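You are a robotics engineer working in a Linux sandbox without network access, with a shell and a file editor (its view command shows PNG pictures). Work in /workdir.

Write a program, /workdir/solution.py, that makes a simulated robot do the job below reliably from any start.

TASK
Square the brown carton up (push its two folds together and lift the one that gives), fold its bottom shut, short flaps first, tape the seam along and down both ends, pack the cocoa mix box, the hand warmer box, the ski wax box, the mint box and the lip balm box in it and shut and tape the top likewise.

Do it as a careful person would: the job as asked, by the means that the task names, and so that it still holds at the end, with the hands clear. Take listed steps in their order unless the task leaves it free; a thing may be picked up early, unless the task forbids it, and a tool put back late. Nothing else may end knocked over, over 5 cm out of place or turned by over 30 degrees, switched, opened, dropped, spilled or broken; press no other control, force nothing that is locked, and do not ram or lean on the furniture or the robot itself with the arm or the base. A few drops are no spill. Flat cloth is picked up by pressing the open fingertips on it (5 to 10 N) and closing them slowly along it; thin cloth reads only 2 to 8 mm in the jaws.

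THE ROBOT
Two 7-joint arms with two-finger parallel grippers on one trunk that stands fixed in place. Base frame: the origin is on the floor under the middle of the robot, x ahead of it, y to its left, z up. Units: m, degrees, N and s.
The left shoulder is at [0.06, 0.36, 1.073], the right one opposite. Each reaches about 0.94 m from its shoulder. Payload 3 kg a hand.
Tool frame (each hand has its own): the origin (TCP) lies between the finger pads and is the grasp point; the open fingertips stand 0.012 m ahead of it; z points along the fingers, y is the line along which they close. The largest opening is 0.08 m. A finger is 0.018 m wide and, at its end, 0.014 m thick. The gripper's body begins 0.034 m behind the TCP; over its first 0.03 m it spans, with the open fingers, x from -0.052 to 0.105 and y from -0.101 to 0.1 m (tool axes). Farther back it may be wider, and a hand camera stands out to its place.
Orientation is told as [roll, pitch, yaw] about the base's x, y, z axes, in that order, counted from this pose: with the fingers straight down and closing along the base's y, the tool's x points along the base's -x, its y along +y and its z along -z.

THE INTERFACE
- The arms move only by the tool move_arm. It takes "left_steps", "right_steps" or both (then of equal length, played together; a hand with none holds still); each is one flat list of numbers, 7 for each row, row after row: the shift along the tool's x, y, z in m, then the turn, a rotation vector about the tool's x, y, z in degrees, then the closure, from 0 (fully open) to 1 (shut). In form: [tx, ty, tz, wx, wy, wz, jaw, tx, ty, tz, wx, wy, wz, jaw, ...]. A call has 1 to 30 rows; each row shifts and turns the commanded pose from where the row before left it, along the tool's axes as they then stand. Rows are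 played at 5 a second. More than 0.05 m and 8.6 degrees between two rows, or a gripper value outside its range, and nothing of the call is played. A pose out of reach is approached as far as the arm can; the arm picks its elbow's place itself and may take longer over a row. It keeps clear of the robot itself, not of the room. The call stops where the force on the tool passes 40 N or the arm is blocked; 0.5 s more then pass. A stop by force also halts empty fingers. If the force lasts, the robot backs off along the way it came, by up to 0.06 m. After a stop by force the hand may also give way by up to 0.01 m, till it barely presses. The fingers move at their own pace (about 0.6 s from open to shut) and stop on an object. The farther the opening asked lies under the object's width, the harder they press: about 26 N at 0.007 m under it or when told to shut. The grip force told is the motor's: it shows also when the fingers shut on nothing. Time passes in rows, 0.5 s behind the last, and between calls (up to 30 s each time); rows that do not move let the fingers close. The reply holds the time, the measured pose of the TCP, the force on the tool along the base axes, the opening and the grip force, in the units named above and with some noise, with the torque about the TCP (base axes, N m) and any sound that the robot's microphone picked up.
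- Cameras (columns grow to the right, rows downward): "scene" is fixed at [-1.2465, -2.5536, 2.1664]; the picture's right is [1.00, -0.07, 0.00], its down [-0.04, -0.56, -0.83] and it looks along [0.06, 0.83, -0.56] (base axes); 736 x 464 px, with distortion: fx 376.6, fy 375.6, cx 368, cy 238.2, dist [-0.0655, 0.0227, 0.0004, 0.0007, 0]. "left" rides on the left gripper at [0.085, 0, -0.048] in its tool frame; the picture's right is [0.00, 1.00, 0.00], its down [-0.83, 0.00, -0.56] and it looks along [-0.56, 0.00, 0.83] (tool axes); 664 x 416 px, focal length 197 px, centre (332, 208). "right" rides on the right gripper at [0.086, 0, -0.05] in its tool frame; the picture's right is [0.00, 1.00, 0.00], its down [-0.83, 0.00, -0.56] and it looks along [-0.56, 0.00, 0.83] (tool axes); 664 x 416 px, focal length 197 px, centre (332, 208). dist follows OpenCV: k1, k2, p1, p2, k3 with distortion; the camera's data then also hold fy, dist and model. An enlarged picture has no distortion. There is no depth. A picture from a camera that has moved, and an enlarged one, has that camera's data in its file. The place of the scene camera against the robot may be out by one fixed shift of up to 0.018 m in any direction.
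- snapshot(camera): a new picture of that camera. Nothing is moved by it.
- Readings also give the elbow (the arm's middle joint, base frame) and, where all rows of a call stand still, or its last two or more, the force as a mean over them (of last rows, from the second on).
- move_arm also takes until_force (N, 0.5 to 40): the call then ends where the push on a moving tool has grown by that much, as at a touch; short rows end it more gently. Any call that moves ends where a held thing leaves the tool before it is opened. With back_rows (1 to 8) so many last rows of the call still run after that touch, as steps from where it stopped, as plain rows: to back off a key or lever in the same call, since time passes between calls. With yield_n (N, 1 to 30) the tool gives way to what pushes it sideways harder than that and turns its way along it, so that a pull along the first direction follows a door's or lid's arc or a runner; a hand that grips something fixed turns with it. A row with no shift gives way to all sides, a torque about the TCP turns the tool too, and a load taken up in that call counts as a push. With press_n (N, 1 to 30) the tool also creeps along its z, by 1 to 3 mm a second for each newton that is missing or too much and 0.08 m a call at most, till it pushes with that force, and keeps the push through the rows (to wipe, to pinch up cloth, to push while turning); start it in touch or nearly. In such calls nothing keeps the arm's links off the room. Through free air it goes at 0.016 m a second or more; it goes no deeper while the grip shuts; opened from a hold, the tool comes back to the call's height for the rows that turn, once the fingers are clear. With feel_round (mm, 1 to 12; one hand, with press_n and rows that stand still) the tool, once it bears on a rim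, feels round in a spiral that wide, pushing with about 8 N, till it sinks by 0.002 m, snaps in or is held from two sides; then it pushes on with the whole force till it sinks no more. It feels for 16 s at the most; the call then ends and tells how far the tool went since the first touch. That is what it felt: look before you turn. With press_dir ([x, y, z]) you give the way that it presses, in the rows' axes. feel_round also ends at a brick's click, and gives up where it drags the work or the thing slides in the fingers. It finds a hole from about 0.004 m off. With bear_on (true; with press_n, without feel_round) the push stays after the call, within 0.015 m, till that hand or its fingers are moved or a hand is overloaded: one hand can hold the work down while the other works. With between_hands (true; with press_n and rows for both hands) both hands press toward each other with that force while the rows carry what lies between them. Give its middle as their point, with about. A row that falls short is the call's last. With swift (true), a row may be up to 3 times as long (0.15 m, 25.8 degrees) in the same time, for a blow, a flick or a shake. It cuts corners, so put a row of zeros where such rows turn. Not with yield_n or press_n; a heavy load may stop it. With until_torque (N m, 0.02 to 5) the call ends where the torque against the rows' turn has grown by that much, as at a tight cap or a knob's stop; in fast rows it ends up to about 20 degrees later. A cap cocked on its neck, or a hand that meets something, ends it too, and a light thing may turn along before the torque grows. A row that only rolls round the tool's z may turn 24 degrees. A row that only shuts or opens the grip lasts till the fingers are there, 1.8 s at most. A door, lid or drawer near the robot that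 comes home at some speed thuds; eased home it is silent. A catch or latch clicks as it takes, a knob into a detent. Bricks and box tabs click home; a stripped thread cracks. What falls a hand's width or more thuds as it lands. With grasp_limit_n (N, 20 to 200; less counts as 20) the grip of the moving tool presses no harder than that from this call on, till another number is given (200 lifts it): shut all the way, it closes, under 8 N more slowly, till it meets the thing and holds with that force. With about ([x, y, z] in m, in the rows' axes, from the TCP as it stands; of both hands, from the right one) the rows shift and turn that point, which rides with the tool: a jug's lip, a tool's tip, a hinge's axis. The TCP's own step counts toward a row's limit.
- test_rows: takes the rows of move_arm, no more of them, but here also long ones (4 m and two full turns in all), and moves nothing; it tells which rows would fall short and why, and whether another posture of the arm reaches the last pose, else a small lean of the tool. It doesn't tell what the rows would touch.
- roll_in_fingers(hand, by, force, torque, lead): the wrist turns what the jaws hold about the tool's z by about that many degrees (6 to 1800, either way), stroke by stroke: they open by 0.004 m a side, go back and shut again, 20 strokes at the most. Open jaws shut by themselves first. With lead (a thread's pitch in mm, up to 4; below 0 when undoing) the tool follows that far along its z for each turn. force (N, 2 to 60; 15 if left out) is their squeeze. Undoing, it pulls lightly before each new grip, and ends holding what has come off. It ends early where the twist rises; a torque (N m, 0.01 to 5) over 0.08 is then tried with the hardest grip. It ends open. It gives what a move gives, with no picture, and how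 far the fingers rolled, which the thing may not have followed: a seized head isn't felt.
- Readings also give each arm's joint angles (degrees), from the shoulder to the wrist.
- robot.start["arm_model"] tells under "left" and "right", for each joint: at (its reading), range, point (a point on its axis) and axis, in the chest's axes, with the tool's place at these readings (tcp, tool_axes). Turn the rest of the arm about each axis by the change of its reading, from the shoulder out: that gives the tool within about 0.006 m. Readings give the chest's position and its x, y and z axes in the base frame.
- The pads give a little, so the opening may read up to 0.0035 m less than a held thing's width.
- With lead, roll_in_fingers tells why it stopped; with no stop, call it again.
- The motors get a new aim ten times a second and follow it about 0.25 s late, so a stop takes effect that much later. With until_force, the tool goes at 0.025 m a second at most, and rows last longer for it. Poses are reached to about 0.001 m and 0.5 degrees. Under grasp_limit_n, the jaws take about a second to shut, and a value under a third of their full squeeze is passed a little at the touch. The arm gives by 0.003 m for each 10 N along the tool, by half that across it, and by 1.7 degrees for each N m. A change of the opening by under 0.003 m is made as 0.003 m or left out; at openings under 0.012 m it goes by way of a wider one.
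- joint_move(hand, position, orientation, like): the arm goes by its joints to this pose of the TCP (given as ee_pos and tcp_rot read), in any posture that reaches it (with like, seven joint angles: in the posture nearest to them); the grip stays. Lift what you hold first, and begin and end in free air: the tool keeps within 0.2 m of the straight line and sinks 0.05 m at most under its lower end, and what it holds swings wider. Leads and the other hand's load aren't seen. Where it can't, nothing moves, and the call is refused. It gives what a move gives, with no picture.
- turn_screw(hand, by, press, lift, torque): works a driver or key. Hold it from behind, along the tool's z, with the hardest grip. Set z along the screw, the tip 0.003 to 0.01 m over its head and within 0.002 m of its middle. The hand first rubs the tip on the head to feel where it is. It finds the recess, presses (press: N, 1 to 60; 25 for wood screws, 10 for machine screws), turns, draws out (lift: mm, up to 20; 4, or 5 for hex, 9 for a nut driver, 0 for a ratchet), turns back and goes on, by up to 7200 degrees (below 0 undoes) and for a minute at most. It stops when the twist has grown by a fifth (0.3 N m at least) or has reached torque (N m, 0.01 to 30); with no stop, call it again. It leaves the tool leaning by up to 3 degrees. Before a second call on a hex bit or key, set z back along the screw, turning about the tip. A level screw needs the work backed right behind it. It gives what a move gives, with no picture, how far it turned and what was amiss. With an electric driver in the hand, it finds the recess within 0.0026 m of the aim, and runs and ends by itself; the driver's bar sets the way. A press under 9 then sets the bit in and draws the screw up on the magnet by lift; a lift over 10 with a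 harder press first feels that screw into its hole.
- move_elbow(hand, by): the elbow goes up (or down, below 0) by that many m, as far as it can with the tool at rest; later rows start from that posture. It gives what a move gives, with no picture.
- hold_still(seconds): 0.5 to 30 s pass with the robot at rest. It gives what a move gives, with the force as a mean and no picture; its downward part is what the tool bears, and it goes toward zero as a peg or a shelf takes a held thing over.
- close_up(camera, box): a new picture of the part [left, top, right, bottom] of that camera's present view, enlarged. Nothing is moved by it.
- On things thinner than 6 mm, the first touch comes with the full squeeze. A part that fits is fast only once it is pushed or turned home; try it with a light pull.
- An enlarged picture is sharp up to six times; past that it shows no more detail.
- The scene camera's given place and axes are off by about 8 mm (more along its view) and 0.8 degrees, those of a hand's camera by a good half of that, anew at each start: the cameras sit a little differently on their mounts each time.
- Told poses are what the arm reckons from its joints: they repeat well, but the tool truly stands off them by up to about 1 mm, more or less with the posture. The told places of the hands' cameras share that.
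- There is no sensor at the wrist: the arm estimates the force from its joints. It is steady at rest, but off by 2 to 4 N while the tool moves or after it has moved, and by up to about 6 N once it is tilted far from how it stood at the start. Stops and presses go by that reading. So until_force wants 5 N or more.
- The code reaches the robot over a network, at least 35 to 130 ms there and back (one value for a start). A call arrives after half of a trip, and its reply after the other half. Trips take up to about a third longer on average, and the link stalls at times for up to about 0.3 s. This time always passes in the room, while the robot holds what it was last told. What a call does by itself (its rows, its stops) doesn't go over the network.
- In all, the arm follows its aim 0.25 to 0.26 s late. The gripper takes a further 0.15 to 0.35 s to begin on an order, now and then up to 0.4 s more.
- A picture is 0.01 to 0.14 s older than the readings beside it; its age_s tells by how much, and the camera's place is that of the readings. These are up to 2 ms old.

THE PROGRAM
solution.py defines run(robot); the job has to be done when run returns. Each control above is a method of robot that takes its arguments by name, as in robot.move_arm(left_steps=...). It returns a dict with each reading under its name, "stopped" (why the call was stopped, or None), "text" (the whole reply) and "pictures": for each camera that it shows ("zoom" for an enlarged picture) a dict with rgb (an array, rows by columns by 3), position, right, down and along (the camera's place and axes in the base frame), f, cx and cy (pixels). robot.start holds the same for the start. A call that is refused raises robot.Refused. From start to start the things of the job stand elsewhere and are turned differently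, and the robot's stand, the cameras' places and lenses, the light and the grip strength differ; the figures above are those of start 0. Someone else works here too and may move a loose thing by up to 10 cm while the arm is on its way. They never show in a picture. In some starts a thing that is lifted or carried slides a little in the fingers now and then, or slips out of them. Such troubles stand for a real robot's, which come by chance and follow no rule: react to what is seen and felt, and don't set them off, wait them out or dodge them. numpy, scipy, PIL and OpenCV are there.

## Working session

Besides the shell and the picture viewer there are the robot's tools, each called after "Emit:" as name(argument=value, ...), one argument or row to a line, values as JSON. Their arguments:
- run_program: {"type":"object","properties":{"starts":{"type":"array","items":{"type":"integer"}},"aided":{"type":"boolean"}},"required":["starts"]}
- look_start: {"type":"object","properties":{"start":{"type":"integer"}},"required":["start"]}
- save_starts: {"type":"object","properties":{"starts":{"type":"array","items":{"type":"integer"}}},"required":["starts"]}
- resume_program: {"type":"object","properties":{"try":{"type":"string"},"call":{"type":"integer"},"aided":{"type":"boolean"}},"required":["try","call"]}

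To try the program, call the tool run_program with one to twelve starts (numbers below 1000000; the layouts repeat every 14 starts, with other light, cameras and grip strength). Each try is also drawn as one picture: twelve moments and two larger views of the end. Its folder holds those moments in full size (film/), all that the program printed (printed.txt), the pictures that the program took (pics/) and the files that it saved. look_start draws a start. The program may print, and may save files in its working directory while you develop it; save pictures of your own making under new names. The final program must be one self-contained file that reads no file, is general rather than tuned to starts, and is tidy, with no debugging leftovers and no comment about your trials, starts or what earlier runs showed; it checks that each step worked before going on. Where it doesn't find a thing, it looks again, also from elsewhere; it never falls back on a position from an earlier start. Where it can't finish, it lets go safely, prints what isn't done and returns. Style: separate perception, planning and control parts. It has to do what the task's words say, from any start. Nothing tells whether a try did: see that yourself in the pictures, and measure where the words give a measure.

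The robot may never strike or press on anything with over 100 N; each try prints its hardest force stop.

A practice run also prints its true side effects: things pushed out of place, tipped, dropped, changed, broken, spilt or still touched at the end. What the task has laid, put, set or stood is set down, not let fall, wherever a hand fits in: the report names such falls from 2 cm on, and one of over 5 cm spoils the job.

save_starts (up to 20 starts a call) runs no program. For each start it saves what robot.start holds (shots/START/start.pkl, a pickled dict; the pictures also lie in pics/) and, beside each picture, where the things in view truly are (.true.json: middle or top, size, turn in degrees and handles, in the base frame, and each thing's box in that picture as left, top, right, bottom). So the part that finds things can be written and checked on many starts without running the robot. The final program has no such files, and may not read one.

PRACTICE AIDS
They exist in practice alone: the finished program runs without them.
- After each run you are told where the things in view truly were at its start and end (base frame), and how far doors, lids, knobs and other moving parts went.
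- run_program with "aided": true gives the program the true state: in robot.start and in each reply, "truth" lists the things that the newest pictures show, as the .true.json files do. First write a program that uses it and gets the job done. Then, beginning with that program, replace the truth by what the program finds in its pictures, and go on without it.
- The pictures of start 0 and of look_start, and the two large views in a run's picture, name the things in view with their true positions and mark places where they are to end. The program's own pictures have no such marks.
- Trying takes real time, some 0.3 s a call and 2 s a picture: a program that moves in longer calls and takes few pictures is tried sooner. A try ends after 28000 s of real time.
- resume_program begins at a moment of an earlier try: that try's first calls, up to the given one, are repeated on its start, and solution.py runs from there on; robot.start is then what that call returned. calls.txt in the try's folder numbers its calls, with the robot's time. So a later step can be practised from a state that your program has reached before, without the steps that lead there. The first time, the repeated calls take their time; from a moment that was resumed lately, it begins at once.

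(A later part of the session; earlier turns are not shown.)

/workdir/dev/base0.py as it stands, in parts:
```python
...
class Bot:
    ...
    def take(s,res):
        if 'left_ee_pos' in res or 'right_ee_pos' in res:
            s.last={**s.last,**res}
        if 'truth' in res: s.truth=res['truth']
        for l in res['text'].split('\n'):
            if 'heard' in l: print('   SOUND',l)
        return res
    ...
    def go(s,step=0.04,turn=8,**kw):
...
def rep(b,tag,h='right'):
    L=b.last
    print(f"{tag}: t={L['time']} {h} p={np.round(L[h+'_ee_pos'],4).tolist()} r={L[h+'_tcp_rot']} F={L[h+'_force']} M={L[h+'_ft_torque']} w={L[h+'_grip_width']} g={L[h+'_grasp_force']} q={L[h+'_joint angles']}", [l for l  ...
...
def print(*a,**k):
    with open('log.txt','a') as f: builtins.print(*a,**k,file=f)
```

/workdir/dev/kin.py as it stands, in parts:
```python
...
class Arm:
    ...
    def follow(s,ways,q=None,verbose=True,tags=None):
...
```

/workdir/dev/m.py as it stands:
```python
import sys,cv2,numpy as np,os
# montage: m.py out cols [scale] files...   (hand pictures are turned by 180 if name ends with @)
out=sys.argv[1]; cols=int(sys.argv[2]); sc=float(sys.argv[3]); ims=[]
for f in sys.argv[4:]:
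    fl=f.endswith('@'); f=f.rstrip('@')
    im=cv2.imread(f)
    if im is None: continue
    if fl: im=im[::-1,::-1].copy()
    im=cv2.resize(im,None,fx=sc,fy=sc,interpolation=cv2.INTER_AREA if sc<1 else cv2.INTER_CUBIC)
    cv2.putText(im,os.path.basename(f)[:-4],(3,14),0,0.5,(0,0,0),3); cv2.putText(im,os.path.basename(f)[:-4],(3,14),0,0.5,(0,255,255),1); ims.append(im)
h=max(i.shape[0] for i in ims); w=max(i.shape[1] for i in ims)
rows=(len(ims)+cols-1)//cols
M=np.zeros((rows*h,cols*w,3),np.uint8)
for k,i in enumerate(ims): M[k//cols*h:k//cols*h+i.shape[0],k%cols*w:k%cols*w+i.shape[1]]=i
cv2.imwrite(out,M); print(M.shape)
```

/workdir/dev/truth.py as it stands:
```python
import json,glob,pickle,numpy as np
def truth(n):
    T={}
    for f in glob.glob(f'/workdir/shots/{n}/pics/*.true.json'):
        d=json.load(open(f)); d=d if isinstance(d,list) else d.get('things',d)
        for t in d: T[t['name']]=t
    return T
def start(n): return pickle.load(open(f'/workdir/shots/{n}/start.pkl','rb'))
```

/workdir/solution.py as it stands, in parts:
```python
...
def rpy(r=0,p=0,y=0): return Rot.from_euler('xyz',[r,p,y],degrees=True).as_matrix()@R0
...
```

```bash
cd /workdir; python3 -c "
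import sys; sys.path.insert(0,'dev')
from truth import *
import json
for t in truth(5).values() if isinstance(truth(5),dict) else truth(5): print(t)
s=start(5); print({k:(v if k not in('pictures','arm_model') else '...') for k,v in s.items()}); print(s['arm_model']['left'])
"
```

```text
{'name': 'brown carton', 'centre': [0.722, -0.046, 0.742], 'size': [0.22, 0.101, 0.004], 'yaw': -89.0, 'tilt': 0, 'foot_top_z': [0.74, 0.743], 'box': [124, 169, 240, 220]}
{'name': 'cocoa mix box', 'centre': [0.803, 0.141, 0.758], 'size': [0.105, 0.052, 0.036], 'yaw': 126.0, 'tilt': 0, 'foot_top_z': [0.74, 0.776], 'box': [249, 210, 310, 262]}
{'name': 'brown carton inside', 'top': [0.678, -0.047, 0.818], 'size': [0.208, 0.138], 'yaw': -89.0}
{'name': 'hand warmer box', 'centre': [0.748, 0.326, 0.758], 'size': [0.1, 0.052, 0.036], 'yaw': 120.0, 'tilt': 0, 'foot_top_z': [0.74, 0.776], 'box': [347, 185, 414, 239]}
{'name': 'ski wax box', 'centre': [0.673, 0.176, 0.754], 'size': [0.095, 0.045, 0.028], 'yaw': -122.0, 'tilt': 0, 'foot_top_z': [0.74, 0.768], 'box': [254, 144, 324, 202]}
{'name': 'mint box', 'centre': [0.762, -0.386, 0.752], 'size': [0.08, 0.046, 0.024], 'yaw': -169.0, 'tilt': 0, 'foot_top_z': [0.74, 0.764], 'box': [0, 209, 31, 242]}
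{'name': 'lip balm box', 'centre': [0.857, -0.359, 0.751], 'size': [0.075, 0.04, 0.022], 'yaw': 71.0, 'tilt': 0, 'foot_top_z': [0.74, 0.762], 'box': [15, 242, 78, 270]}
{'name': 'brown carton back bottom flap', 'centre': [0.637, -0.198, 0.751], 'handles': [[0.608, -0.234, 0.751]], 'moves': 'turns', 'axis': [0.02, -1.0, 0.0], 'pivot': [0.675, -0.197, 0.751], 'now': 0.0, 'shut_open': [90.0, 0.0], 'box': [0, 124, 124, 178]}
{'name': 'brown carton back wall', 'centre': [0.725, -0.196, 0.751], 'moves': 'turns', 'axis': [-1.0, -0.02, 0.0], 'pivot': [0.728, -0.306, 0.749], 'now': 178.0, 'shut_open': [90.0, 0.0], 'box': [0, 174, 159, 228]}
{'name': 'brown carton back top flap', 'centre': [0.814, -0.194, 0.751], 'handles': [[0.844, -0.194, 0.751]], 'moves': 'turns', 'axis': [-0.02, 1.0, 0.0], 'pivot': [0.776, -0.195, 0.751], 'now': 0.0, 'shut_open': [90.0, 0.0], 'box': [45, 225, 176, 256]}
{'name': 'brown carton front bottom flap', 'centre': [0.634, -0.048, 0.742], 'handles': [[0.603, -0.013, 0.742]], 'moves': 'turns', 'axis': [-0.02, 1.0, 0.0], 'pivot': [0.672, -0.047, 0.742], 'now': 0.0, 'shut_open': [90.0, 0.0], 'box': [50, 119, 220, 173]}
{'name': 'brown carton left bottom flap', 'centre': [0.637, -0.013, 0.748], 'handles': [[0.608, -0.038, 0.749]], 'moves': 'turns', 'axis': [0.02, -1.0, 0.03], 'pivot': [0.675, -0.012, 0.748], 'now': 0.0, 'shut_open': [90.0, 0.0], 'box': [95, 122, 219, 177]}
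{'name': 'brown carton left wall', 'centre': [0.722, -0.011, 0.748], 'moves': 'turns', 'axis': [-1.0, -0.02, 0.0], 'pivot': [0.723, -0.086, 0.749], 'now': 2.0, 'shut_open': [90.0, 0.0], 'box': [127, 172, 239, 223]}
{'name': 'brown carton left top flap', 'centre': [0.807, -0.01, 0.748], 'handles': [[0.836, -0.009, 0.748]], 'moves': 'turns', 'axis': [-0.02, 1.0, -0.03], 'pivot': [0.768, -0.01, 0.748], 'now': 0.0, 'shut_open': [90.0, 0.0], 'box': [159, 219, 248, 252]}
{'name': 'brown carton front top flap', 'centre': [0.811, -0.045, 0.742], 'handles': [[0.841, -0.044, 0.742]], 'moves': 'turns', 'axis': [0.02, -1.0, 0.0], 'pivot': [0.773, -0.045, 0.742], 'now': 0.0, 'shut_open': [90.0, 0.0], 'box': [159, 220, 249, 250]}
{'name': 'red tape gun', 'centre': [0.712, -0.542, 0.769], 'size': [0.307, 0.125, 0.058], 'yaw': 4.0, 'tilt': 0, 'foot_top_z': [0.74, 0.798], 'handles': [[0.62, -0.566, 0.769]]}
{'stopped': None, 'text': 'time: 0.0\nleft_ee_pos: [0.6261, 0.2394, 0.9952]\nleft_tcp_rot: [0.0, 0.0, -0.1]\nleft_force: [0.0, 0.0, 0.0]\nleft_ft_torque: [0.0, 0.0, 0.0]\nleft_grip_width: 0.0802\nleft_grasp_force: 0.0\nleft_joint angles: [7.7, 9.9, 4.5, 117.5, -1.0, 52.6, 12.6]\nleft_elbow: [0.1929, 0.335, 1.3701]\nright_ee_pos: [0.6085, -0.2474, 1.0289]\nright_tcp_rot: [0.0, -0.1, 0.0]\nright_force: [0.0, 0.0, 0.0]\nright_ft_torque: [0.0, 0.0, 0.0]\nright_grip_width: 0.0802\nright_grasp_force: 0.0\nright_joint angles: [7.0, 4.5, 4.7, 119.4, -0.5, 56.1, 11.9]\nright_elbow: [0.165, -0.3401, 1.382]\nchest position: [-0.0001, -0.0001, 1.0729]\nchest axes: [[1.0, -0.0004, 0.0], [0.0004, 1.0, 0.0], [0.0, 0.0, 1.0]]', 'time': 0.0, 'left_ee_pos': [0.6261, 0.2394, 0.9952], 'left_tcp_rot': [0.0, 0.0, -0.1], 'left_force': [0.0, 0.0, 0.0], 'left_ft_torque': [0.0, 0.0, 0.0], 'left_grip_width': 0.0802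, 'left_grasp_force': 0.0, 'left_joint angles': [7.7, 9.9, 4.5, 117.5, -1.0, 52.6, 12.6], 'left_elbow': [0.1929, 0.335, 1.3701], 'right_ee_pos': [0.6085, -0.2474, 1.0289], 'right_tcp_rot': [0.0, -0.1, 0.0], 'right_force': [0.0, 0.0, 0.0], 'right_ft_torque': [0.0, 0.0, 0.0], 'right_grip_width': 0.0802, 'right_grasp_force': 0.0, 'right_joint angles': [7.0, 4.5, 4.7, 119.4, -0.5, 56.1, 11.9], 'right_elbow': [0.165, -0.3401, 1.382], 'chest position': [-0.0001, -0.0001, 1.0729], 'chest axes': [[1.0, -0.0004, 0.0], [0.0004, 1.0, 0.0], [0.0, 0.0, 1.0]], 'pictures': '...', 'arm_model': '...'}
{'at': [7.68, 9.91, 4.47, 117.54, -0.97, 52.58, 12.65], 'range': [[-164.0, 164.0], [-99.0, 99.0], [-164.0, 164.0], [6.0, 174.0], [-164.0, 164.0], [-33.0, 179.0], [-209.0, 119.0]], 'point': [[0.06, 0.36, 0.0], [0.06, 0.36, 0.0], [0.1139, 0.3527, 0.3113], [0.1933, 0.3355, 0.2971], [0.5401, 0.259, 0.1293], [0.5401, 0.259, 0.1293], [0.626, 0.2397, 0.0224]], 'axis': [[0.0, 0.0, -1.0], [0.1337, 0.991, 0.0], [-0.1705, 0.023, -0.9851], [0.2094, 0.9777, -0.0134], [-0.7749, 0.1743, 0.6076], [0.2194, 0.9756, 0.0], [-0.0002, 0.0, 1.0]], 'slides': [False, False, False, False, False, False, False], 'tcp': [0.626, 0.2397, -0.0776], 'tool_axes': [[-1.0, 0.0005, -0.0002], [0.0005, 1.0, 0.0], [0.0002, 0.0, -1.0]]}
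```

```bash
cd /workdir; cat runs/041_start5/log.txt | cut -c1-230 | head -40; echo; cat runs/042_start5/log.txt | cut -c1-230 | head -40; tail -25 runs/037_start5/solution.py; echo; tail -12 runs/036_start5/solution.py
```

```text
carton [ 0.6595 -0.059   0.7925] -16.0
above | l[526,-21,976] F[-3,0,0] r[789,-96,977] F[1,-2,-1] bT-96 fT-97 l wall90 lB90 rB90 ([0.68, 0.015, 0.793], -16.0, 90) 
beside | l[526,-21,906] F[-3,0,1] r[789,-95,906] F[0,-1,-2] bT-96 fT-97 l wall90 lB90 rB90 ([0.68, 0.015, 0.793], -16.0, 90) 
short | l[584,-37,851] F[-1,-1,6] r[731,-78,848] F[-2,0,6] bB90 fB90 l wall90 lB90 lT98 rB90 rT101 ([0.68, 0.015, 0.792], -16.0, 90) 
up | l[582,-37,948] F[-3,-1,-1] r[732,-79,945] F[0,-1,-2] bT-96 fT-97 l wall90 lB90 lT58 rB90 rT60 ([0.68, 0.015, 0.792], -16.0, 90) 
away | l[637,156,948] F[-2,0,0] r[677,-271,945] F[0,0,-1] bB90 bT-96 fB90 fT-97 l wall90 lT58 rT60 ([0.68, 0.015, 0.792], -16.0, 90) 
above | l[707,96,793] F[-4,2,23] r[653,-79,914] F[1,-2,-2] bB90 bT-96 fB90 fT-97 l wall90 lT58 rT60 ([0.68, 0.015, 0.792], -16.0, 90) 
shorts held | l[707,96,792] F[-5,3,23] r[652,-77,852] F[-3,-1,3] bB90 bT-96 fB90 fT-97 l wall90 lB90 lT93 rT92 ([0.683, 0.014, 0.792], -15.0, 90) 
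left (-105, 55, 0.06) | l[702,76,791] F[-2,14,19] r[653,-78,851] F[-2,-2,2] bB90 bT-96 fB90 fT-99 l wall90 lB90 lT94 rT93 ([0.684, 0.013, 0.792], -15.0, 90) 
left (-90, 55, 0.06) | l[701,82,806] F[-3,-1,-1] r[653,-78,851] F[-3,-2,2] bB90 bT-96 fB90 fT-92 l wall90 lB90 lT94 rT93 ([0.683, 0.013, 0.792], -15.0, 90) 
left (-75, 55, 0.058) | l[702,86,836] F[-2,1,-1] r[653,-78,851] F[-3,-2,2] bB90 bT-96 fB90 fT-78 l wall90 lB90 lT94 rT93 ([0.683, 0.013, 0.792], -15.0, 90) 
left (-60, 55, 0.058) | l[701,82,863] F[-2,0,-1] r[653,-78,851] F[-3,-1,2] bB90 bT-96 fB90 fT-62 l wall90 lB90 lT94 rT93 ([0.683, 0.013, 0.792], -15.0, 90) 
left (-45, 55, 0.058) | l[699,75,880] F[-3,2,-2] r[653,-78,851] F[-2,-1,2] bB90 bT-96 fB90 fT-46 l wall90 lB90 lT94 rT93 ([0.684, 0.013, 0.792], -15.0, 90) 
left (-30, 55, 0.06) | l[696,65,896] F[-1,1,-1] r[653,-78,851] F[-2,-1,2] bB90 bT-96 fB90 fT-31 l wall90 lB90 lT94 rT93 ([0.684, 0.013, 0.792], -15.0, 90) 
left (-15, 55, 0.06) | l[692,51,906] F[-2,1,-1] r[653,-78,851] F[0,0,1] bB90 bT-96 fB90 fT-16 l wall90 lB90 lT94 rT93 ([0.684, 0.013, 0.792], -15.0, 90) 
left (0, 55, 0.058) | l[688,34,910] F[-2,3,-1] r[653,-78,851] F[0,-1,2] bB90 bT-96 fB90 fT-1 l wall90 lB90 lT94 rT93 ([0.684, 0.013, 0.792], -15.0, 90) 
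left (15, 55, 0.055) | l[683,18,907] F[-2,1,3] r[653,-78,851] F[-1,-1,2] bB90 bT-96 fB90 fT13 l wall90 lB90 lT94 rT93 ([0.684, 0.013, 0.792], -15.0, 90) 
left (30, 55, 0.052) | l[678,2,898] F[-3,2,3] r[653,-78,851] F[0,-1,2] bB90 bT-96 fB90 fT28 l wall90 lB90 lT94 rT93 ([0.684, 0.013, 0.792], -15.0, 90) 
left (45, 55, 0.049) | l[676,-6,891] F[-3,2,5] r[653,-78,851] F[0,-1,1] bB90 bT-96 fB90 fT39 l wall90 lB90 lT94 rT93 ([0.684, 0.013, 0.792], -15.0, 90) 
left (60, 58, 0.046) | l[675,-11,884] F[-3,1,7] r[653,-78,852] F[-1,-1,2] bB90 bT-96 fB90 fT54 l wall90 lB90 lT93 rT93 ([0.684, 0.013, 0.792], -15.0, 90) 
left (75, 60, 0.044) | l[674,-15,876] F[-2,0,8] r[653,-78,852] F[-1,-1,2] bB90 bT-96 fB90 fT67 l wall90 lB90 lT93 rT93 ([0.684, 0.013, 0.792], -15.0, 90) 
left (85, 60, 0.042) | l[673,-16,871] F[-3,0,8] r[653,-78,852] F[-1,-1,2] bB90 bT-96 fB90 fT76 l wall90 lB90 lT93 rT93 ([0.684, 0.013, 0.792], -15.0, 90) 
left (92, 60, 0.042) | l[673,-17,867] F[-2,0,6] r[653,-78,852] F[-1,-1,2] bB90 bT-96 fB90 fT82 l wall90 lB90 lT93 rT93 ([0.684, 0.013, 0.792], -15.0, 90) 
left (100, 60, 0.042) | l[673,-18,862] F[-5,2,9] r[653,-78,852] F[-1,-1,2] bB90 bT-96 fB90 fT90 l wall90 lB90 lT93 rT93 ([0.684, 0.013, 0.792], -15.0, 90) 
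out | l[673,-18,862] F[-4,2,7] r[613,-222,954] F[0,0,-2] bT-96 fB90 fT90 l wall90 lB90 lT90 rT90 ([0.684, 0.013, 0.792], -15.0, 90) 
beside | l[673,-18,863] F[-4,2,5] r[615,-218,797] F[1,-2,-2] bB90 bT-96 fB90 fT88 l wall90 lT90 rT90 ([0.684, 0.013, 0.792], -15.0, 90) stopped in row 21 (right hand): the force on the tool passed its limit
right (-105, 55, 0.06) | l[673,-18,865] F[-4,0,4] r[620,-207,795] F[0,-2,-1] bB90 bT-96 fB90 fT85 l wall90 lT89 rT89 ([0.684, 0.013, 0.792], -15.0, 90) stopped in row 4 (right hand): the force on the tool passed its limit 

carton [ 0.6595 -0.059   0.7925] -16.0
above | l[527,-21,976] F[-2,-1,0] r[789,-97,977] F[0,-2,-2] bB90 bT-96 fT-97 l wall90 ([0.68, 0.015, 0.793], -16.0, 90) 
beside | l[526,-21,906] F[-3,0,1] r[789,-95,906] F[0,1,-2] bB90 bT-96 fT-97 l wall90 ([0.68, 0.015, 0.793], -16.0, 90) 
short | l[584,-37,851] F[0,-2,7] r[730,-78,848] F[-5,-1,5] bB90 bT-96 fT-97 l wall90 lT98 rT102 ([0.68, 0.015, 0.792], -16.0, 90) 
up | l[584,-36,948] F[-3,0,0] r[732,-80,945] F[0,0,-1] bB90 bT-96 fT-97 l wall90 lT58 rT61 ([0.68, 0.015, 0.792], -16.0, 90) 
away | l[637,156,948] F[-2,-1,0] r[677,-271,945] F[0,0,-1] bB90 bT-96 fT-97 l wall90 lT58 rT61 ([0.68, 0.015, 0.792], -16.0, 90) 
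TABLE left [0.70648708 0.10486341 0.78674027] 0.7437558673532828
    b.go(right=(p+0.3*Z,R)); b.go(right=(p+0.03*Z,)); gunrep(b,'over')
    b.go(right=(p-0.01*Z,),step=0.002,until_force=8); gunrep(b,'down')
    b.go(right=(None,None,0.4)); b.go(right=(p+0.05*Z,),step=0.015); b.go(right=(p+0.25*Z,)); snap(b,'right'); print(T(b,'red tape gun'))
def press_out(b,c,a,ths,hold):
    n=np.cross(Z,a); HS=(('left',1),('right',-1))
    for th in ths:
        W={}
        for h,s in HS:
            lam=np.interp(-th,[60,100,170],[0,0,30]); R=leanR(a,n,s,lam); H=c+s*0.077*n+0.051*Z
            W[h]=(on_flap(H,-s*n,th,0.045,R,0.0,0,-1),R,1.)
        if th==ths[0]: b.go(**{h:(w[0]+0.06*Z,w[1],1.) for h,w in W.items()})
        b.go(**W,step=0.008)
    rp(b,f'out {th}')
    if hold: b.take(b.r.hold_still(seconds=hold))
    b.go(**{h:[(b.cmd[h][0]+s*0.04*n,),(b.cmd[h][0]+s*0.06*n+0.03*Z,),(b.cmd[h][0]+s*0.05*n+0.13*Z,)] for h,s in HS},step=0.02); zoom(b,'scene',c,0.25); rp(b,'rest')
def run(robot):
    b=Bot(robot); SCENE[0]=snap(b); c=np.array([0.66,-0.061,0.792]); a=rot(Z,-15)@X; n=np.cross(Z,a)
    b.go(left=(c+0.17*n+0.25*Z,leanR(a,n,1,30)),right=(c-0.17*n+0.25*Z,leanR(a,n,-1,30)))
    spread(b,c,a,-120); zoom(b,'scene',c,0.25); rp(b,'rest')
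    b.take(b.r.hold_still(seconds=10)); zoom(b,'scene',c,0.25); rp(b,'rest 10')
    press_out(b,c,a,[-60,-75,-90,-105,-120],10)
    press_out(b,c,a,[-60,-75,-90,-105,-120,-135,-150],0)
    press_out(b,c,a,[-60,-75,-90,-105,-120,-135,-150,-165],0)
    press_out(b,c,a,[-75,-90,-105,-120,-135,-150,-165],10)
    b.take(b.r.hold_still(seconds=30)); zoom(b,'scene',c,0.25); rp(b,'rest 30')

    HOLD[:]=[np.array([-0.1787,0.0323,-0.0121]),rot(Y,-10)@RG]
    b.go(left=(np.array([0.6,0.25,1.05]),))
    put_gun(b)
    B=rot(Z,-15)
    P=grip_poses(c+0.1*Z,B,0.2,-45,8); b.go(**P)
    c1=np.array([0.675,-0.065,0.74+0.1135])
    flip(b,c,B,np.array([-0.035,0,0.012]),-45,c1,B,0.19,al=8)
    c2=np.array([0.66,-0.06,0.74+0.055])
    P=grip_poses(c1+0.1*Z,B,0.2,-85,8); b.go(**P)
    flip(b,c1,B,np.array([-0.033,0,0.04]),-85,c2,B,0.19,al=10)
    zoom(b,'scene',c2,0.25)
    for t in b.truth: print(t)
```

View /workdir/runs/042_start5/film.png

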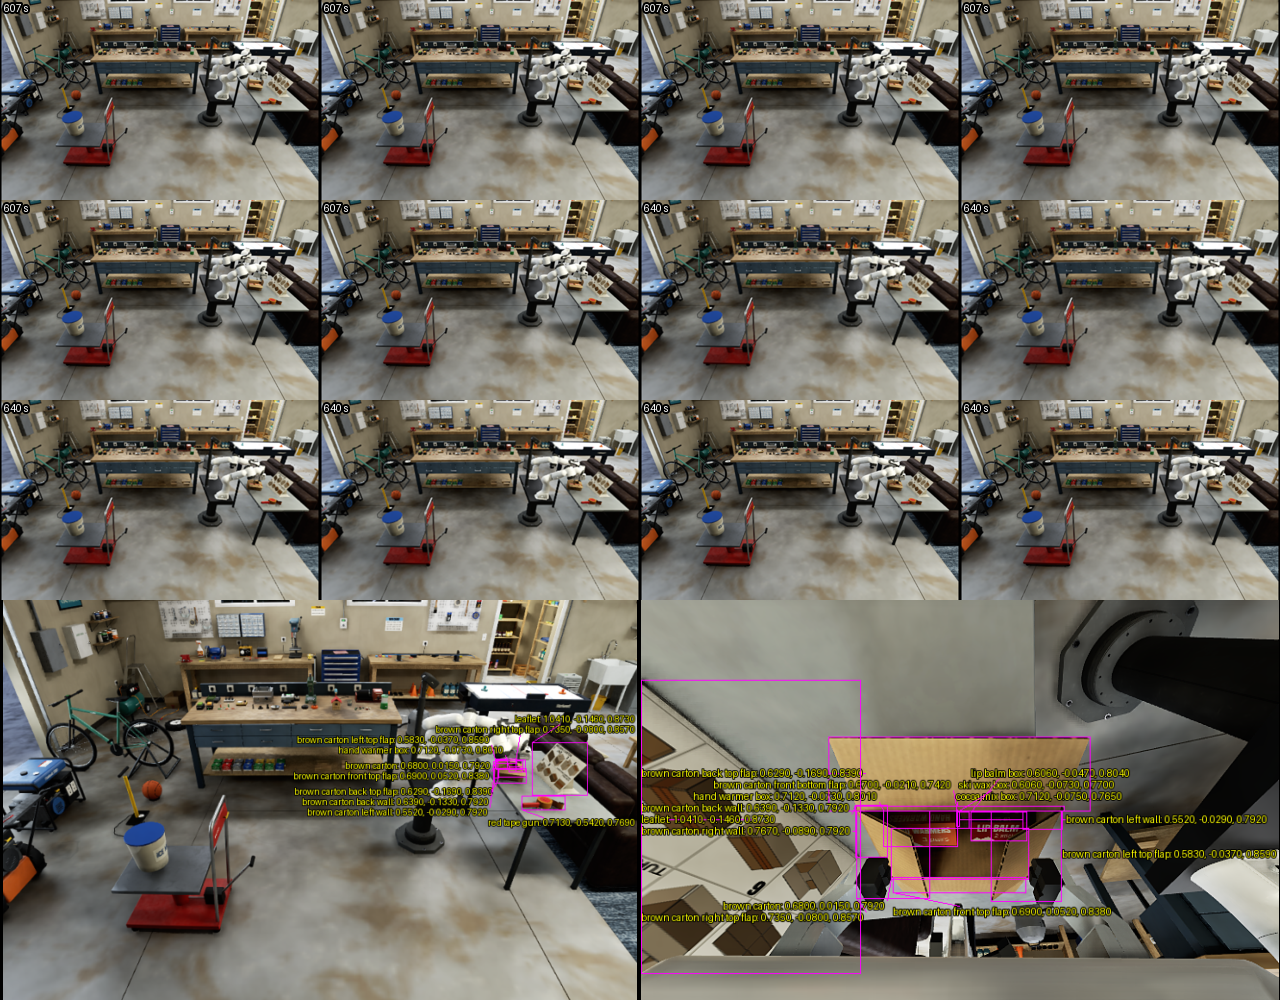

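```bash
cd /workdir; cat > dev/lay.py <<'E'
import sys; sys.path.insert(0,'dev')
from truth import *
import cv2
S=420
def px(p): return (int((0.5-p[1])*S),int((1.12-p[0])*S))
def rect(c,s,yaw):
    a=np.radians(yaw); u=np.array([np.cos(a),np.sin(a)]); v=np.array([-u[1],u[0]])
    return np.array([px(np.array(c[:2])+i*u*s[0]/2+j*v*s[1]/2) for i,j in ((1,1),(1,-1),(-1,-1),(-1,1))])
col={'cocoa':(200,80,0),'hand':(0,140,255),'ski':(0,220,220),'mint':(0,170,0),'lip':(0,0,220),'red':(0,0,130),'leaf':(90,90,90)}
ims=[]
for n in range(14):
    T=truth(n); im=np.full((int(0.66*S),int(1.18*S),3),235,np.uint8)
    t=T['brown carton']; a=np.radians(t['yaw']); u=-np.array([np.cos(a),np.sin(a)])
    cv2.fillPoly(im,[rect(np.array(t['centre'][:2])-0.075*u,(0.37,0.251),t['yaw'])],(130,170,200))
    for k,t in T.items():
        if k.split()[0][:5] in col or k[:4] in col:
            c=col.get(k.split()[0][:5]) or col[k[:4]]
            cv2.fillPoly(im,[rect(t['centre'],t['size'],t['yaw'])],c)
    cv2.polylines(im,[rect((0.66,-0.06),(0.223,0.154),-15),rect((0.66,-0.06),(0.223,0.30),-15)],True,(0,0,0),1)
    cv2.line(im,px((0.52,0.5)),px((0.52,-0.7)),(0,0,0)); cv2.putText(im,str(n),(5,20),0,0.7,(0,0,0),2); cv2.rectangle(im,(0,0),im.shape[1::-1],(0,0,0))
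    ims.append(im)
    s=start(n); print(n,{k:(v['rgb'].shape[:2],round(v['f'],1),v['cx'],v['cy'],v.get('dist')) for k,v in s['pictures'].items() if k!='scene'}, s['chest position'] if 'chest position' in s else '', [k for k in s['pictures']['left'] if k not in('rgb',)] if n==0 else '')
ims.append(np.zeros_like(ims[0]))
cv2.imwrite('v/lay.png',np.vstack([np.hstack(ims[i:i+3]) for i in range(0,15,3)]))
E
python3 dev/lay.py; python3 dev/m.py v/a.png 4 0.55 $(for i in 0 1 2 3 4 5 6 7 8 9 10 11 12 13; do echo shots/$i/pics/*right.png@; done | tr ' ' '\n' | sed 's/\*//' | while read f; do ls $(dirname $f)/*right.png | sed 's/$/@/'; done)
```

```text
(916, 1460, 3)Traceback (most recent call last):
  File "/workdir/dev/lay.py", line 13, in <module>
    t=T['brown carton']; a=np.radians(t['yaw']); u=-np.array([np.cos(a),np.sin(a)])
      ~^^^^^^^^^^^^^^^^
KeyError: 'brown carton'
```

View /workdir/v/lay.png

```text
The path /workdir/v/lay.png does not exist. Please provide a valid path.
```

View /workdir/v/a.png

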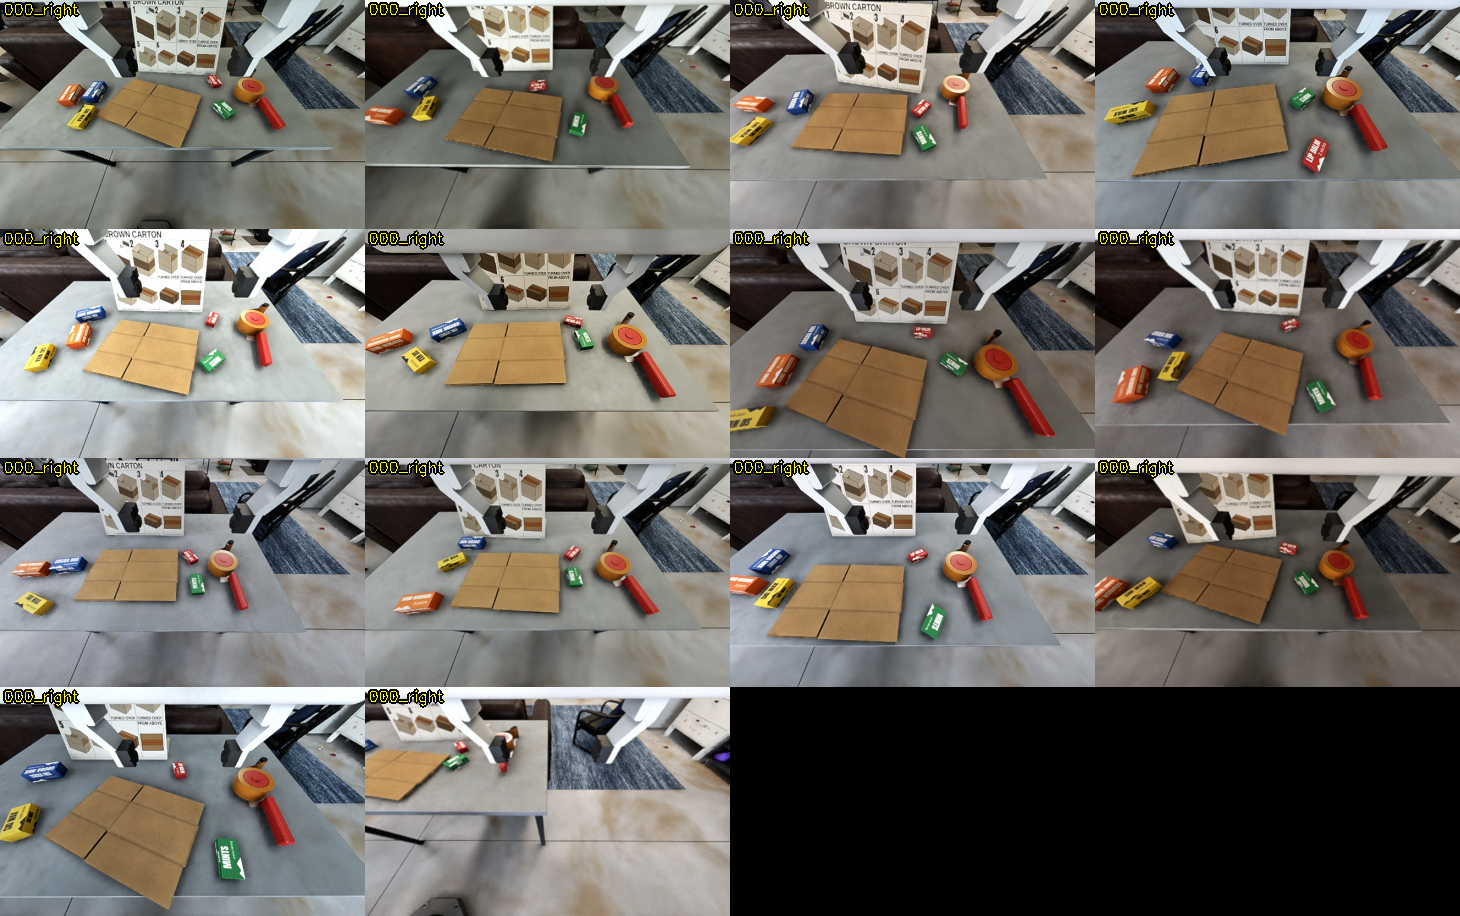

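```bash
cd /workdir; python3 - <<'E'
import re
s=open('dev/lay.py').read()
s=s.replace("t=T['brown carton']; a=np.radians(t['yaw']); u=-np.array([np.cos(a),np.sin(a)])","t=dict(T['brown carton inside']); a=np.radians(t['yaw']); u=-np.array([np.cos(a),np.sin(a)]); t['centre']=np.array(t['top'][:2])+0.0445*np.array([u[1],-u[0]])")
open('dev/lay.py','w').write(s)
E
python3 dev/lay.py
```

```text
0 {'right': ((416, 664), 197.0, 332.0, 208.0, None), 'left': ((416, 664), 197.0, 332.0, 208.0, None)} [-0.0001, -0.0001, 1.073] ['position', 'right', 'down', 'along', 'f', 'cx', 'cy', 'age_s']
1 {'right': ((416, 664), 197.0, 332.0, 208.0, None), 'left': ((416, 664), 197.0, 332.0, 208.0, None)} [0.0, -0.0001, 1.073] 
2 {'right': ((416, 664), 197.0, 332.0, 208.0, None), 'left': ((416, 664), 197.0, 332.0, 208.0, None)} [0.0002, 0.0001, 1.0731] 
3 {'right': ((416, 664), 197.0, 332.0, 208.0, None), 'left': ((416, 664), 197.0, 332.0, 208.0, None)} [-0.0001, -0.0001, 1.073] 
4 {'right': ((416, 664), 197.0, 332.0, 208.0, None), 'left': ((416, 664), 197.0, 332.0, 208.0, None)} [0.0, -0.0, 1.073] 
5 {'right': ((416, 664), 197.0, 332.0, 208.0, None), 'left': ((416, 664), 197.0, 332.0, 208.0, None)} [-0.0001, -0.0001, 1.0729] 
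6 {'right': ((416, 664), 197.0, 332.0, 208.0, None), 'left': ((416, 664), 197.0, 332.0, 208.0, None)} [0.0, -0.0, 1.0731] 
7 {'right': ((416, 664), 197.0, 332.0, 208.0, None), 'left': ((416, 664), 197.0, 332.0, 208.0, None)} [0.0001, 0.0001, 1.073] 
8 {'right': ((416, 664), 197.0, 332.0, 208.0, None), 'left': ((416, 664), 197.0, 332.0, 208.0, None)} [0.0001, -0.0, 1.0731] 
9 {'right': ((416, 664), 197.0, 332.0, 208.0, None), 'left': ((416, 664), 197.0, 332.0, 208.0, None)} [-0.0, -0.0, 1.0731] 
10 {'right': ((416, 664), 197.0, 332.0, 208.0, None), 'left': ((416, 664), 197.0, 332.0, 208.0, None)} [-0.0002, -0.0, 1.073] 
11 {'right': ((416, 664), 197.0, 332.0, 208.0, None), 'left': ((416, 664), 197.0, 332.0, 208.0, None)} [-0.0, -0.0001, 1.073] 
12 {'right': ((416, 664), 197.0, 332.0, 208.0, None), 'left': ((416, 664), 197.0, 332.0, 208.0, None)} [-0.0, -0.0, 1.0729] 
13 {'right': ((416, 664), 197.0, 332.0, 208.0, None), 'left': ((416, 664), 197.0, 332.0, 208.0, None)} [0.0001, -0.0, 1.0729] 
```

View /workdir/v/lay.png

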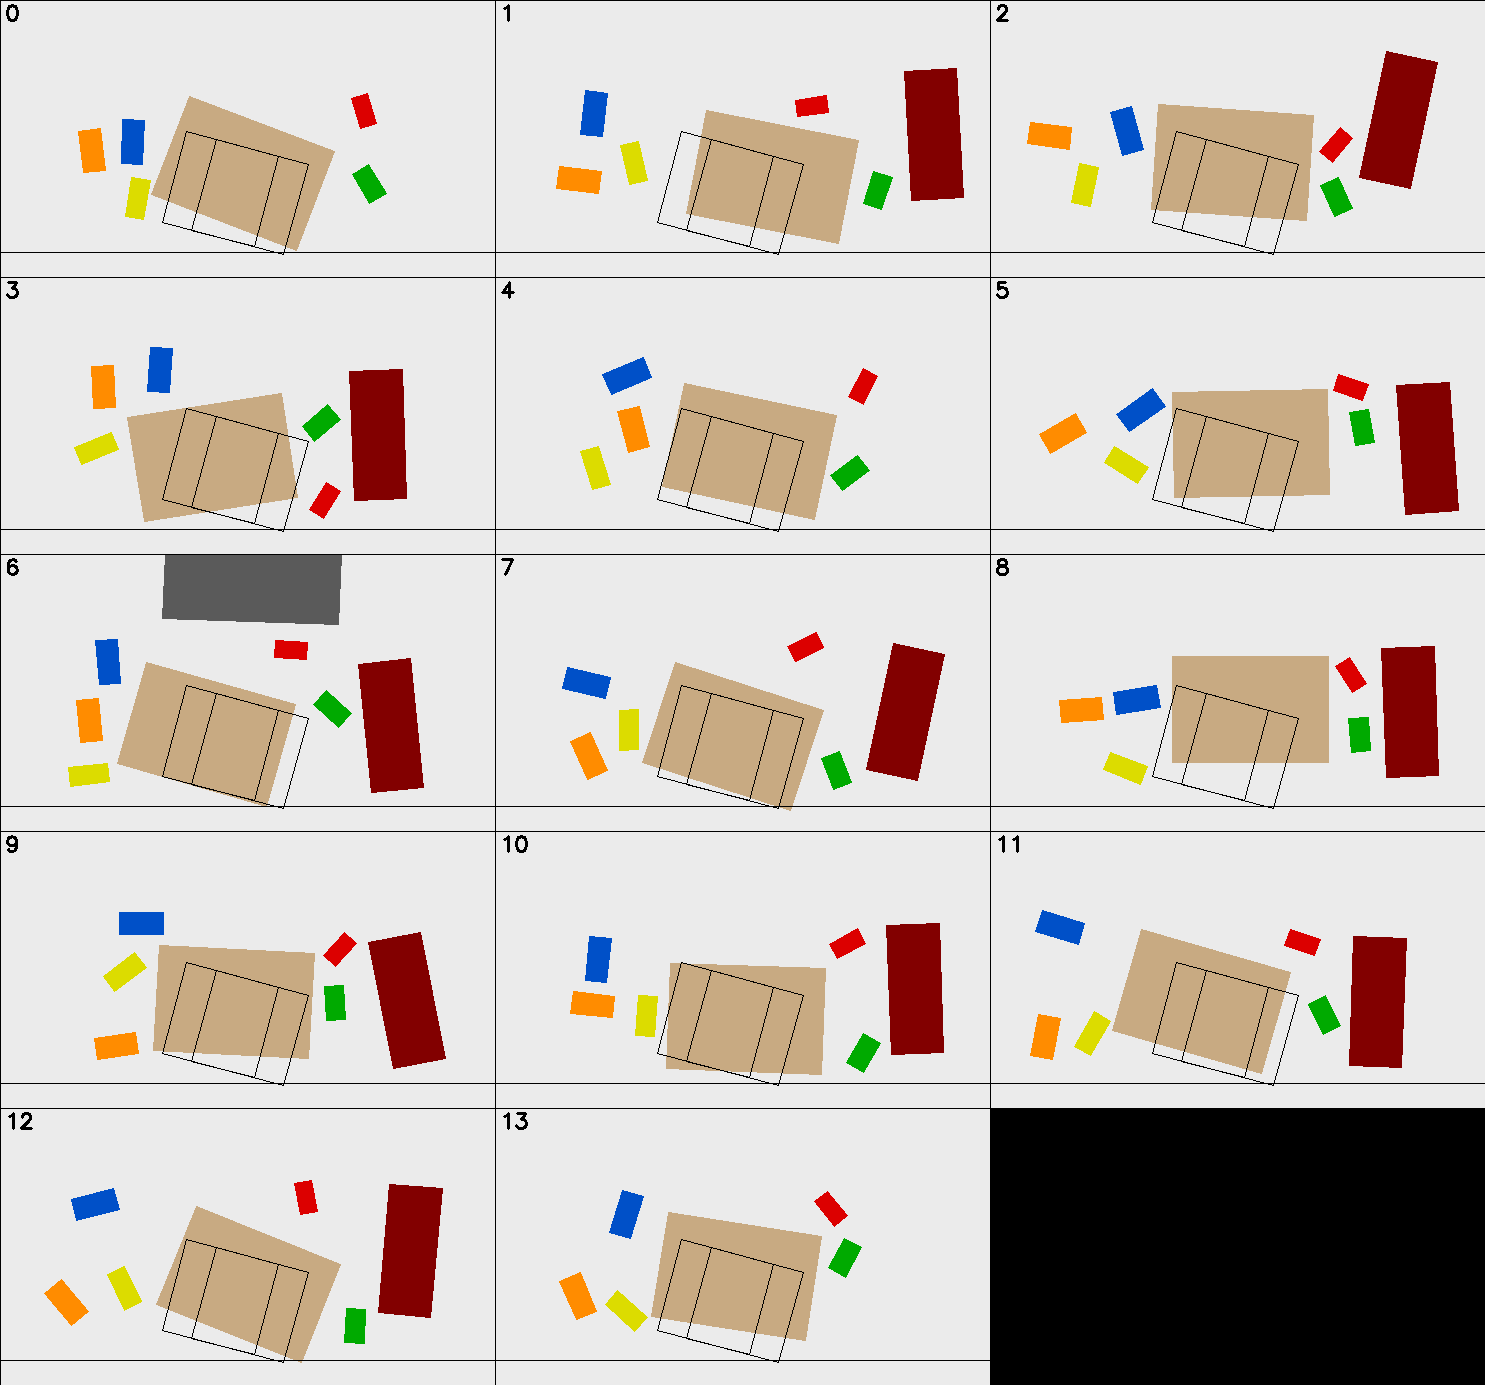

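```bash
cd /workdir; for r in 018 019 020 021 022 023 024 025 026; do echo "== $r"; awk '/^def run/{f=1} f' runs/${r}_start5/solution.py | cut -c1-250| head -14; done; python3 - <<'E'
import sys; sys.path.insert(0,'dev')
from kin import *
for A,p in ((L,np.array([0.7,0.2,0.8])),(Rt,np.array([0.7,-0.3,0.8]))):
    print(A.rng.tolist(),A.ax[6])
    for sg in (1,-1):
        o=A.follow([(p,rpy(0,0,sg*y)) for y in range(0,261,20)],verbose=False)
        print([(sg*20*i,int(q[6]),int(e*1000)) for i,(q,e,m,P) in enumerate(o)])
E
```

```text
== 018
def run(robot):
    b=Bot(robot); SCENE[0]=robot.snapshot(camera='scene')['pictures']['scene']
    rp(b,'start'); c=np.array([0.728,-0.164,0.917]); P0=dict(b.cmd)
    for a in range(3,46,3):
        Q=rot(Y,a)
        b.go(**{h:(c+Q@(p-c),Q@R) for h,(p,R) in P0.items()}); rp(b,f'{a}'); print([l for l in b.last['text'].split('\n') if not l.startswith(('left_','right_','chest','time'))],b.last['left_joint angles'],b.last['right_joint angles'])
        if a in (15,18,21,24,27,30): zoom(b,'scene',[0.72,-0.15,0.92],0.25)
== 019
def run(robot):
    b=Bot(robot); SCENE[0]=robot.snapshot(camera='scene')['pictures']['scene']
    rp(b,'start'); c=np.array([0.728,-0.164,0.917]); P0=dict(b.cmd)
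    def mv(d,a):
        Q=rot(Y,a); b.go(**{h:(c+d+Q@(p-c),Q@R) for h,(p,R) in P0.items()},step=0.015,turn=5); rp(b,f'{d} {a}')
    for d in ([0,0,0.03],[0,0,0.06],[0,0.06,0.06],[-0.06,0.12,0.06]): mv(np.array(d),0)
    d=np.array([-0.06,0.12,0.06])
    for a in (-10,-20,-30,-10,0,10,15,20,25,30,35,40,50,60): mv(d,a)
== 020
def run(robot):
    b=Bot(robot); SCENE[0]=robot.snapshot(camera='scene')['pictures']['scene']
    zoom(b,'scene',[0.7,-0.1,0.85],0.3); W=walls(b); th=T(b,'brown carton left wall')['now']
    v=rot(Z,1)@X; u=np.cross(Z,v)
    c0=W['left']-0.11*(Z*sn(th)+u*cs(th))
    B0=np.column_stack([v,u,Z])
    flip(b,c0,B0,np.array([0,0,0.055]),-85,np.array([0.67,-0.06,0.74+0.1265]),rot(Z,0),0.18,skew=90-th,fine=True)
    zoom(b,'scene',c0,0.3); rp(b,'end')
== 021
def run(robot):
    b=Bot(robot); SCENE[0]=robot.snapshot(camera='scene')['pictures']['scene']
    zoom(b,'scene',[0.7,-0.1,0.85],0.3); W=walls(b); th=T(b,'brown carton left wall')['now']
    v=rot(Z,1)@X; u=np.cross(Z,v)
    c0=W['left']-0.11*(Z*sn(th)+u*cs(th))
    B0=np.column_stack([v,u,Z])
    flip(b,c0,B0,np.array([0,0,0.055]),-85,np.array([0.67,-0.06,0.74+0.1265]),rot(Z,0),0.18,skew=90-th,fine=True,al=5)
    zoom(b,'scene',c0,0.3); rp(b,'end')
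== 022
def run(robot):
    b=Bot(robot); SCENE[0]=robot.snapshot(camera='scene')['pictures']['scene']
    c=np.array([0.669,-0.06,0.866]); a=X; n=Y
    zoom(b,'scene',c,0.25)
    for t in b.truth:
        if 'carton' in t['name']: print({k:v for k,v in t.items() if k not in('box','moves','shut_open')})
    b.go(left=([0.55,0.3,1.1],rpy(0,0,0),0.),right=([0.6,-0.28,1.12],rpy(0,0,45),1.))
    R=rpy(0,0,90)
    H=c-0.1115*a+0.047*Z+0.028*n
    def tip(s,h): # leading bottom corner at s inside, h above the hinge
        return H+(s-0.014)*a+(h+0.012)*Z
    b.go(right=[(tip(-0.02,0.13),R),(tip(-0.02,0.05),R)]); rp(b,'pre'); rep(b,'')
    for th in (0,15,30,45,60,75):
        r=0.05
== 023
def run(robot):
    b=Bot(robot); SCENE[0]=robot.snapshot(camera='scene')['pictures']['scene']
    c=np.array([0.669,-0.06,0.866]); a=X; n=Y
    b.go(left=([0.65,0.2,1.08],),right=([0.65,-0.3,1.08],))
    b.go(left=([0.65,0.2,1.1],rpy(0,0,0),0.),right=([0.65,-0.3,1.1],rpy(0,0,0),0.))
    zoom(b,'scene',c,0.25)
    spread(b,c,a,-90)
    fold_short(b,c,a)
== 024
def run(robot):
    b=Bot(robot); SCENE[0]=robot.snapshot(camera='scene')['pictures']['scene']
    c=np.array([0.671,-0.061,0.866]); a=rot(Z,1)@X; n=np.cross(Z,a)
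    zoom(b,'scene',c,0.25)
    fold_long(b,c,a)
== 025
def run(robot):
    b=Bot(robot); SCENE[0]=robot.snapshot(camera='scene')['pictures']['scene']
    c=np.array([0.671,-0.061,0.866]); a=rot(Z,1)@X; n=np.cross(Z,a)
    shut_long(b,c,a)
    fork(b,c,a)
== 026
def run(robot):
    b=Bot(robot); SCENE[0]=robot.snapshot(camera='scene')['pictures']['scene']
    zoom(b,'scene',[0.7,-0.1,0.85],0.3); W=walls(b); th=T(b,'brown carton left wall')['now']
    v=rot(Z,1)@X; u=np.cross(Z,v)
    c0=W['left']-0.11*(Z*sn(th)+u*cs(th))
    B0=np.column_stack([v,u,Z]); c=np.array([0.655,-0.06,0.74+0.1265])
    flip(b,c0,B0,np.array([0,0,0.055]),-85,c,rot(Z,-15),0.18,skew=90-th,al=5)
    b.go(left=([0.65,0.2,1.08],),right=([0.65,-0.3,1.08],))
    b.go(left=([0.65,0.2,1.1],rpy(0,0,0),0.),right=([0.65,-0.3,1.1],rpy(0,0,0),0.))
    c,a=standing(b,c); spread(b,c,a,-120)
    c,a=standing(b,c); fold_short(b,c,a)
    c,a=standing(b,c); shut_long(b,c,a,-60)
    take_gun(b)
    c,a=standing(b,c); fork(b,c,a)
[[-164.0, 164.0], [-99.0, 99.0], [-164.0, 164.0], [6.0, 174.0], [-164.0, 164.0], [-33.0, 179.0], [-209.0, 119.0]] [0. 0. 1.]
[(0, 17, 0), (20, 34, 0), (40, 52, 0), (60, 69, 0), (80, 84, 0), (100, 96, 0), (120, 107, 0), (140, 119, 2), (160, 119, 90), (180, 119, 195), (200, 119, 299), (220, 119, 404), (240, 119, 509), (260, 119, 613)]
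[(0, 17, 0), (-20, 0, 0), (-40, -19, 0), (-60, -37, 0), (-80, -56, 0), (-100, -75, 0), (-120, -95, 0), (-140, -114, 0), (-160, -133, 0), (-180, -152, 0), (-200, -169, 0), (-220, -184, 0), (-240, -197, 0), (-260, -209, 7)]
[[-164.0, 164.0], [-99.0, 99.0], [-164.0, 164.0], [6.0, 174.0], [-164.0, 164.0], [-33.0, 179.0], [-209.0, 119.0]] [ 0.  0. -1.]
[(0, 6, 0), (20, -11, 0), (40, -29, 0), (60, -47, 0), (80, -66, 0), (100, -85, 0), (120, -105, 0), (140, -124, 0), (160, -143, 0), (180, -161, 0), (200, -176, 0), (220, -189, 0), (240, -202, 0), (260, -209, 36)]
[(0, 6, 0), (-20, 24, 0), (-40, 42, 0), (-60, 60, 0), (-80, 76, 0), (-100, 90, 0), (-120, 101, 0), (-140, 113, 0), (-160, 119, 40), (-180, 119, 141), (-200, 119, 246), (-220, 119, 350), (-240, 119, 455), (-260, 119, 560)]
```

```bash
cd /workdir; cat dev/base0.py - > solution.py <<'E'
import time
def run(robot):
    b=Bot(robot)
    for h in ('left','right'):
        for sg in (1,-1):
            r=robot.test_rows(**{h+'_steps':[x for k in range(14) for x in [0,0,0,0,0,sg*20,0]]}); print(h,sg,{k:v for k,v in r.items() if k not in('truth','pictures')})
    r=robot.test_rows(left_steps=[0,0,0.1,0,0,0,0]); print(r.keys(),r['text'])
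    r=robot.test_rows(left_steps=[-0.5,0,0.1,0,0,0,0]); print(r.keys(),r['text'])
    t=time.time(); r=b.go(left=(None,rpy(0,0,-60)),right=(None,rpy(0,0,-60))); print(time.time()-t,r.keys(),r.get('pictures'),r['text'])
    for h,p in (('left',[0.56,0.25]),('right',[0.56,-0.3])):
        b.go(**{h:(np.array(p+[0.77]),rpy(0,0,0),1.)})
        for st in (0.004,0.001):
            b.go(**{h:(np.array(p+[0.742]),)},step=st,until_force=6); rep(b,'touch',h)
            b.take(robot.hold_still(seconds=0.5)); rep(b,'still',h)
            b.go(**{h:(np.array(p+[0.762]),)})
        for z in (0.754,0.752,0.750,0.748,0.746):
            b.go(**{h:(np.array(p+[z]),)},step=0.002); rep(b,f'{z}',h)
        b.go(**{h:(np.array(p+[0.9]),)})
E
```

```text
(no output)
```

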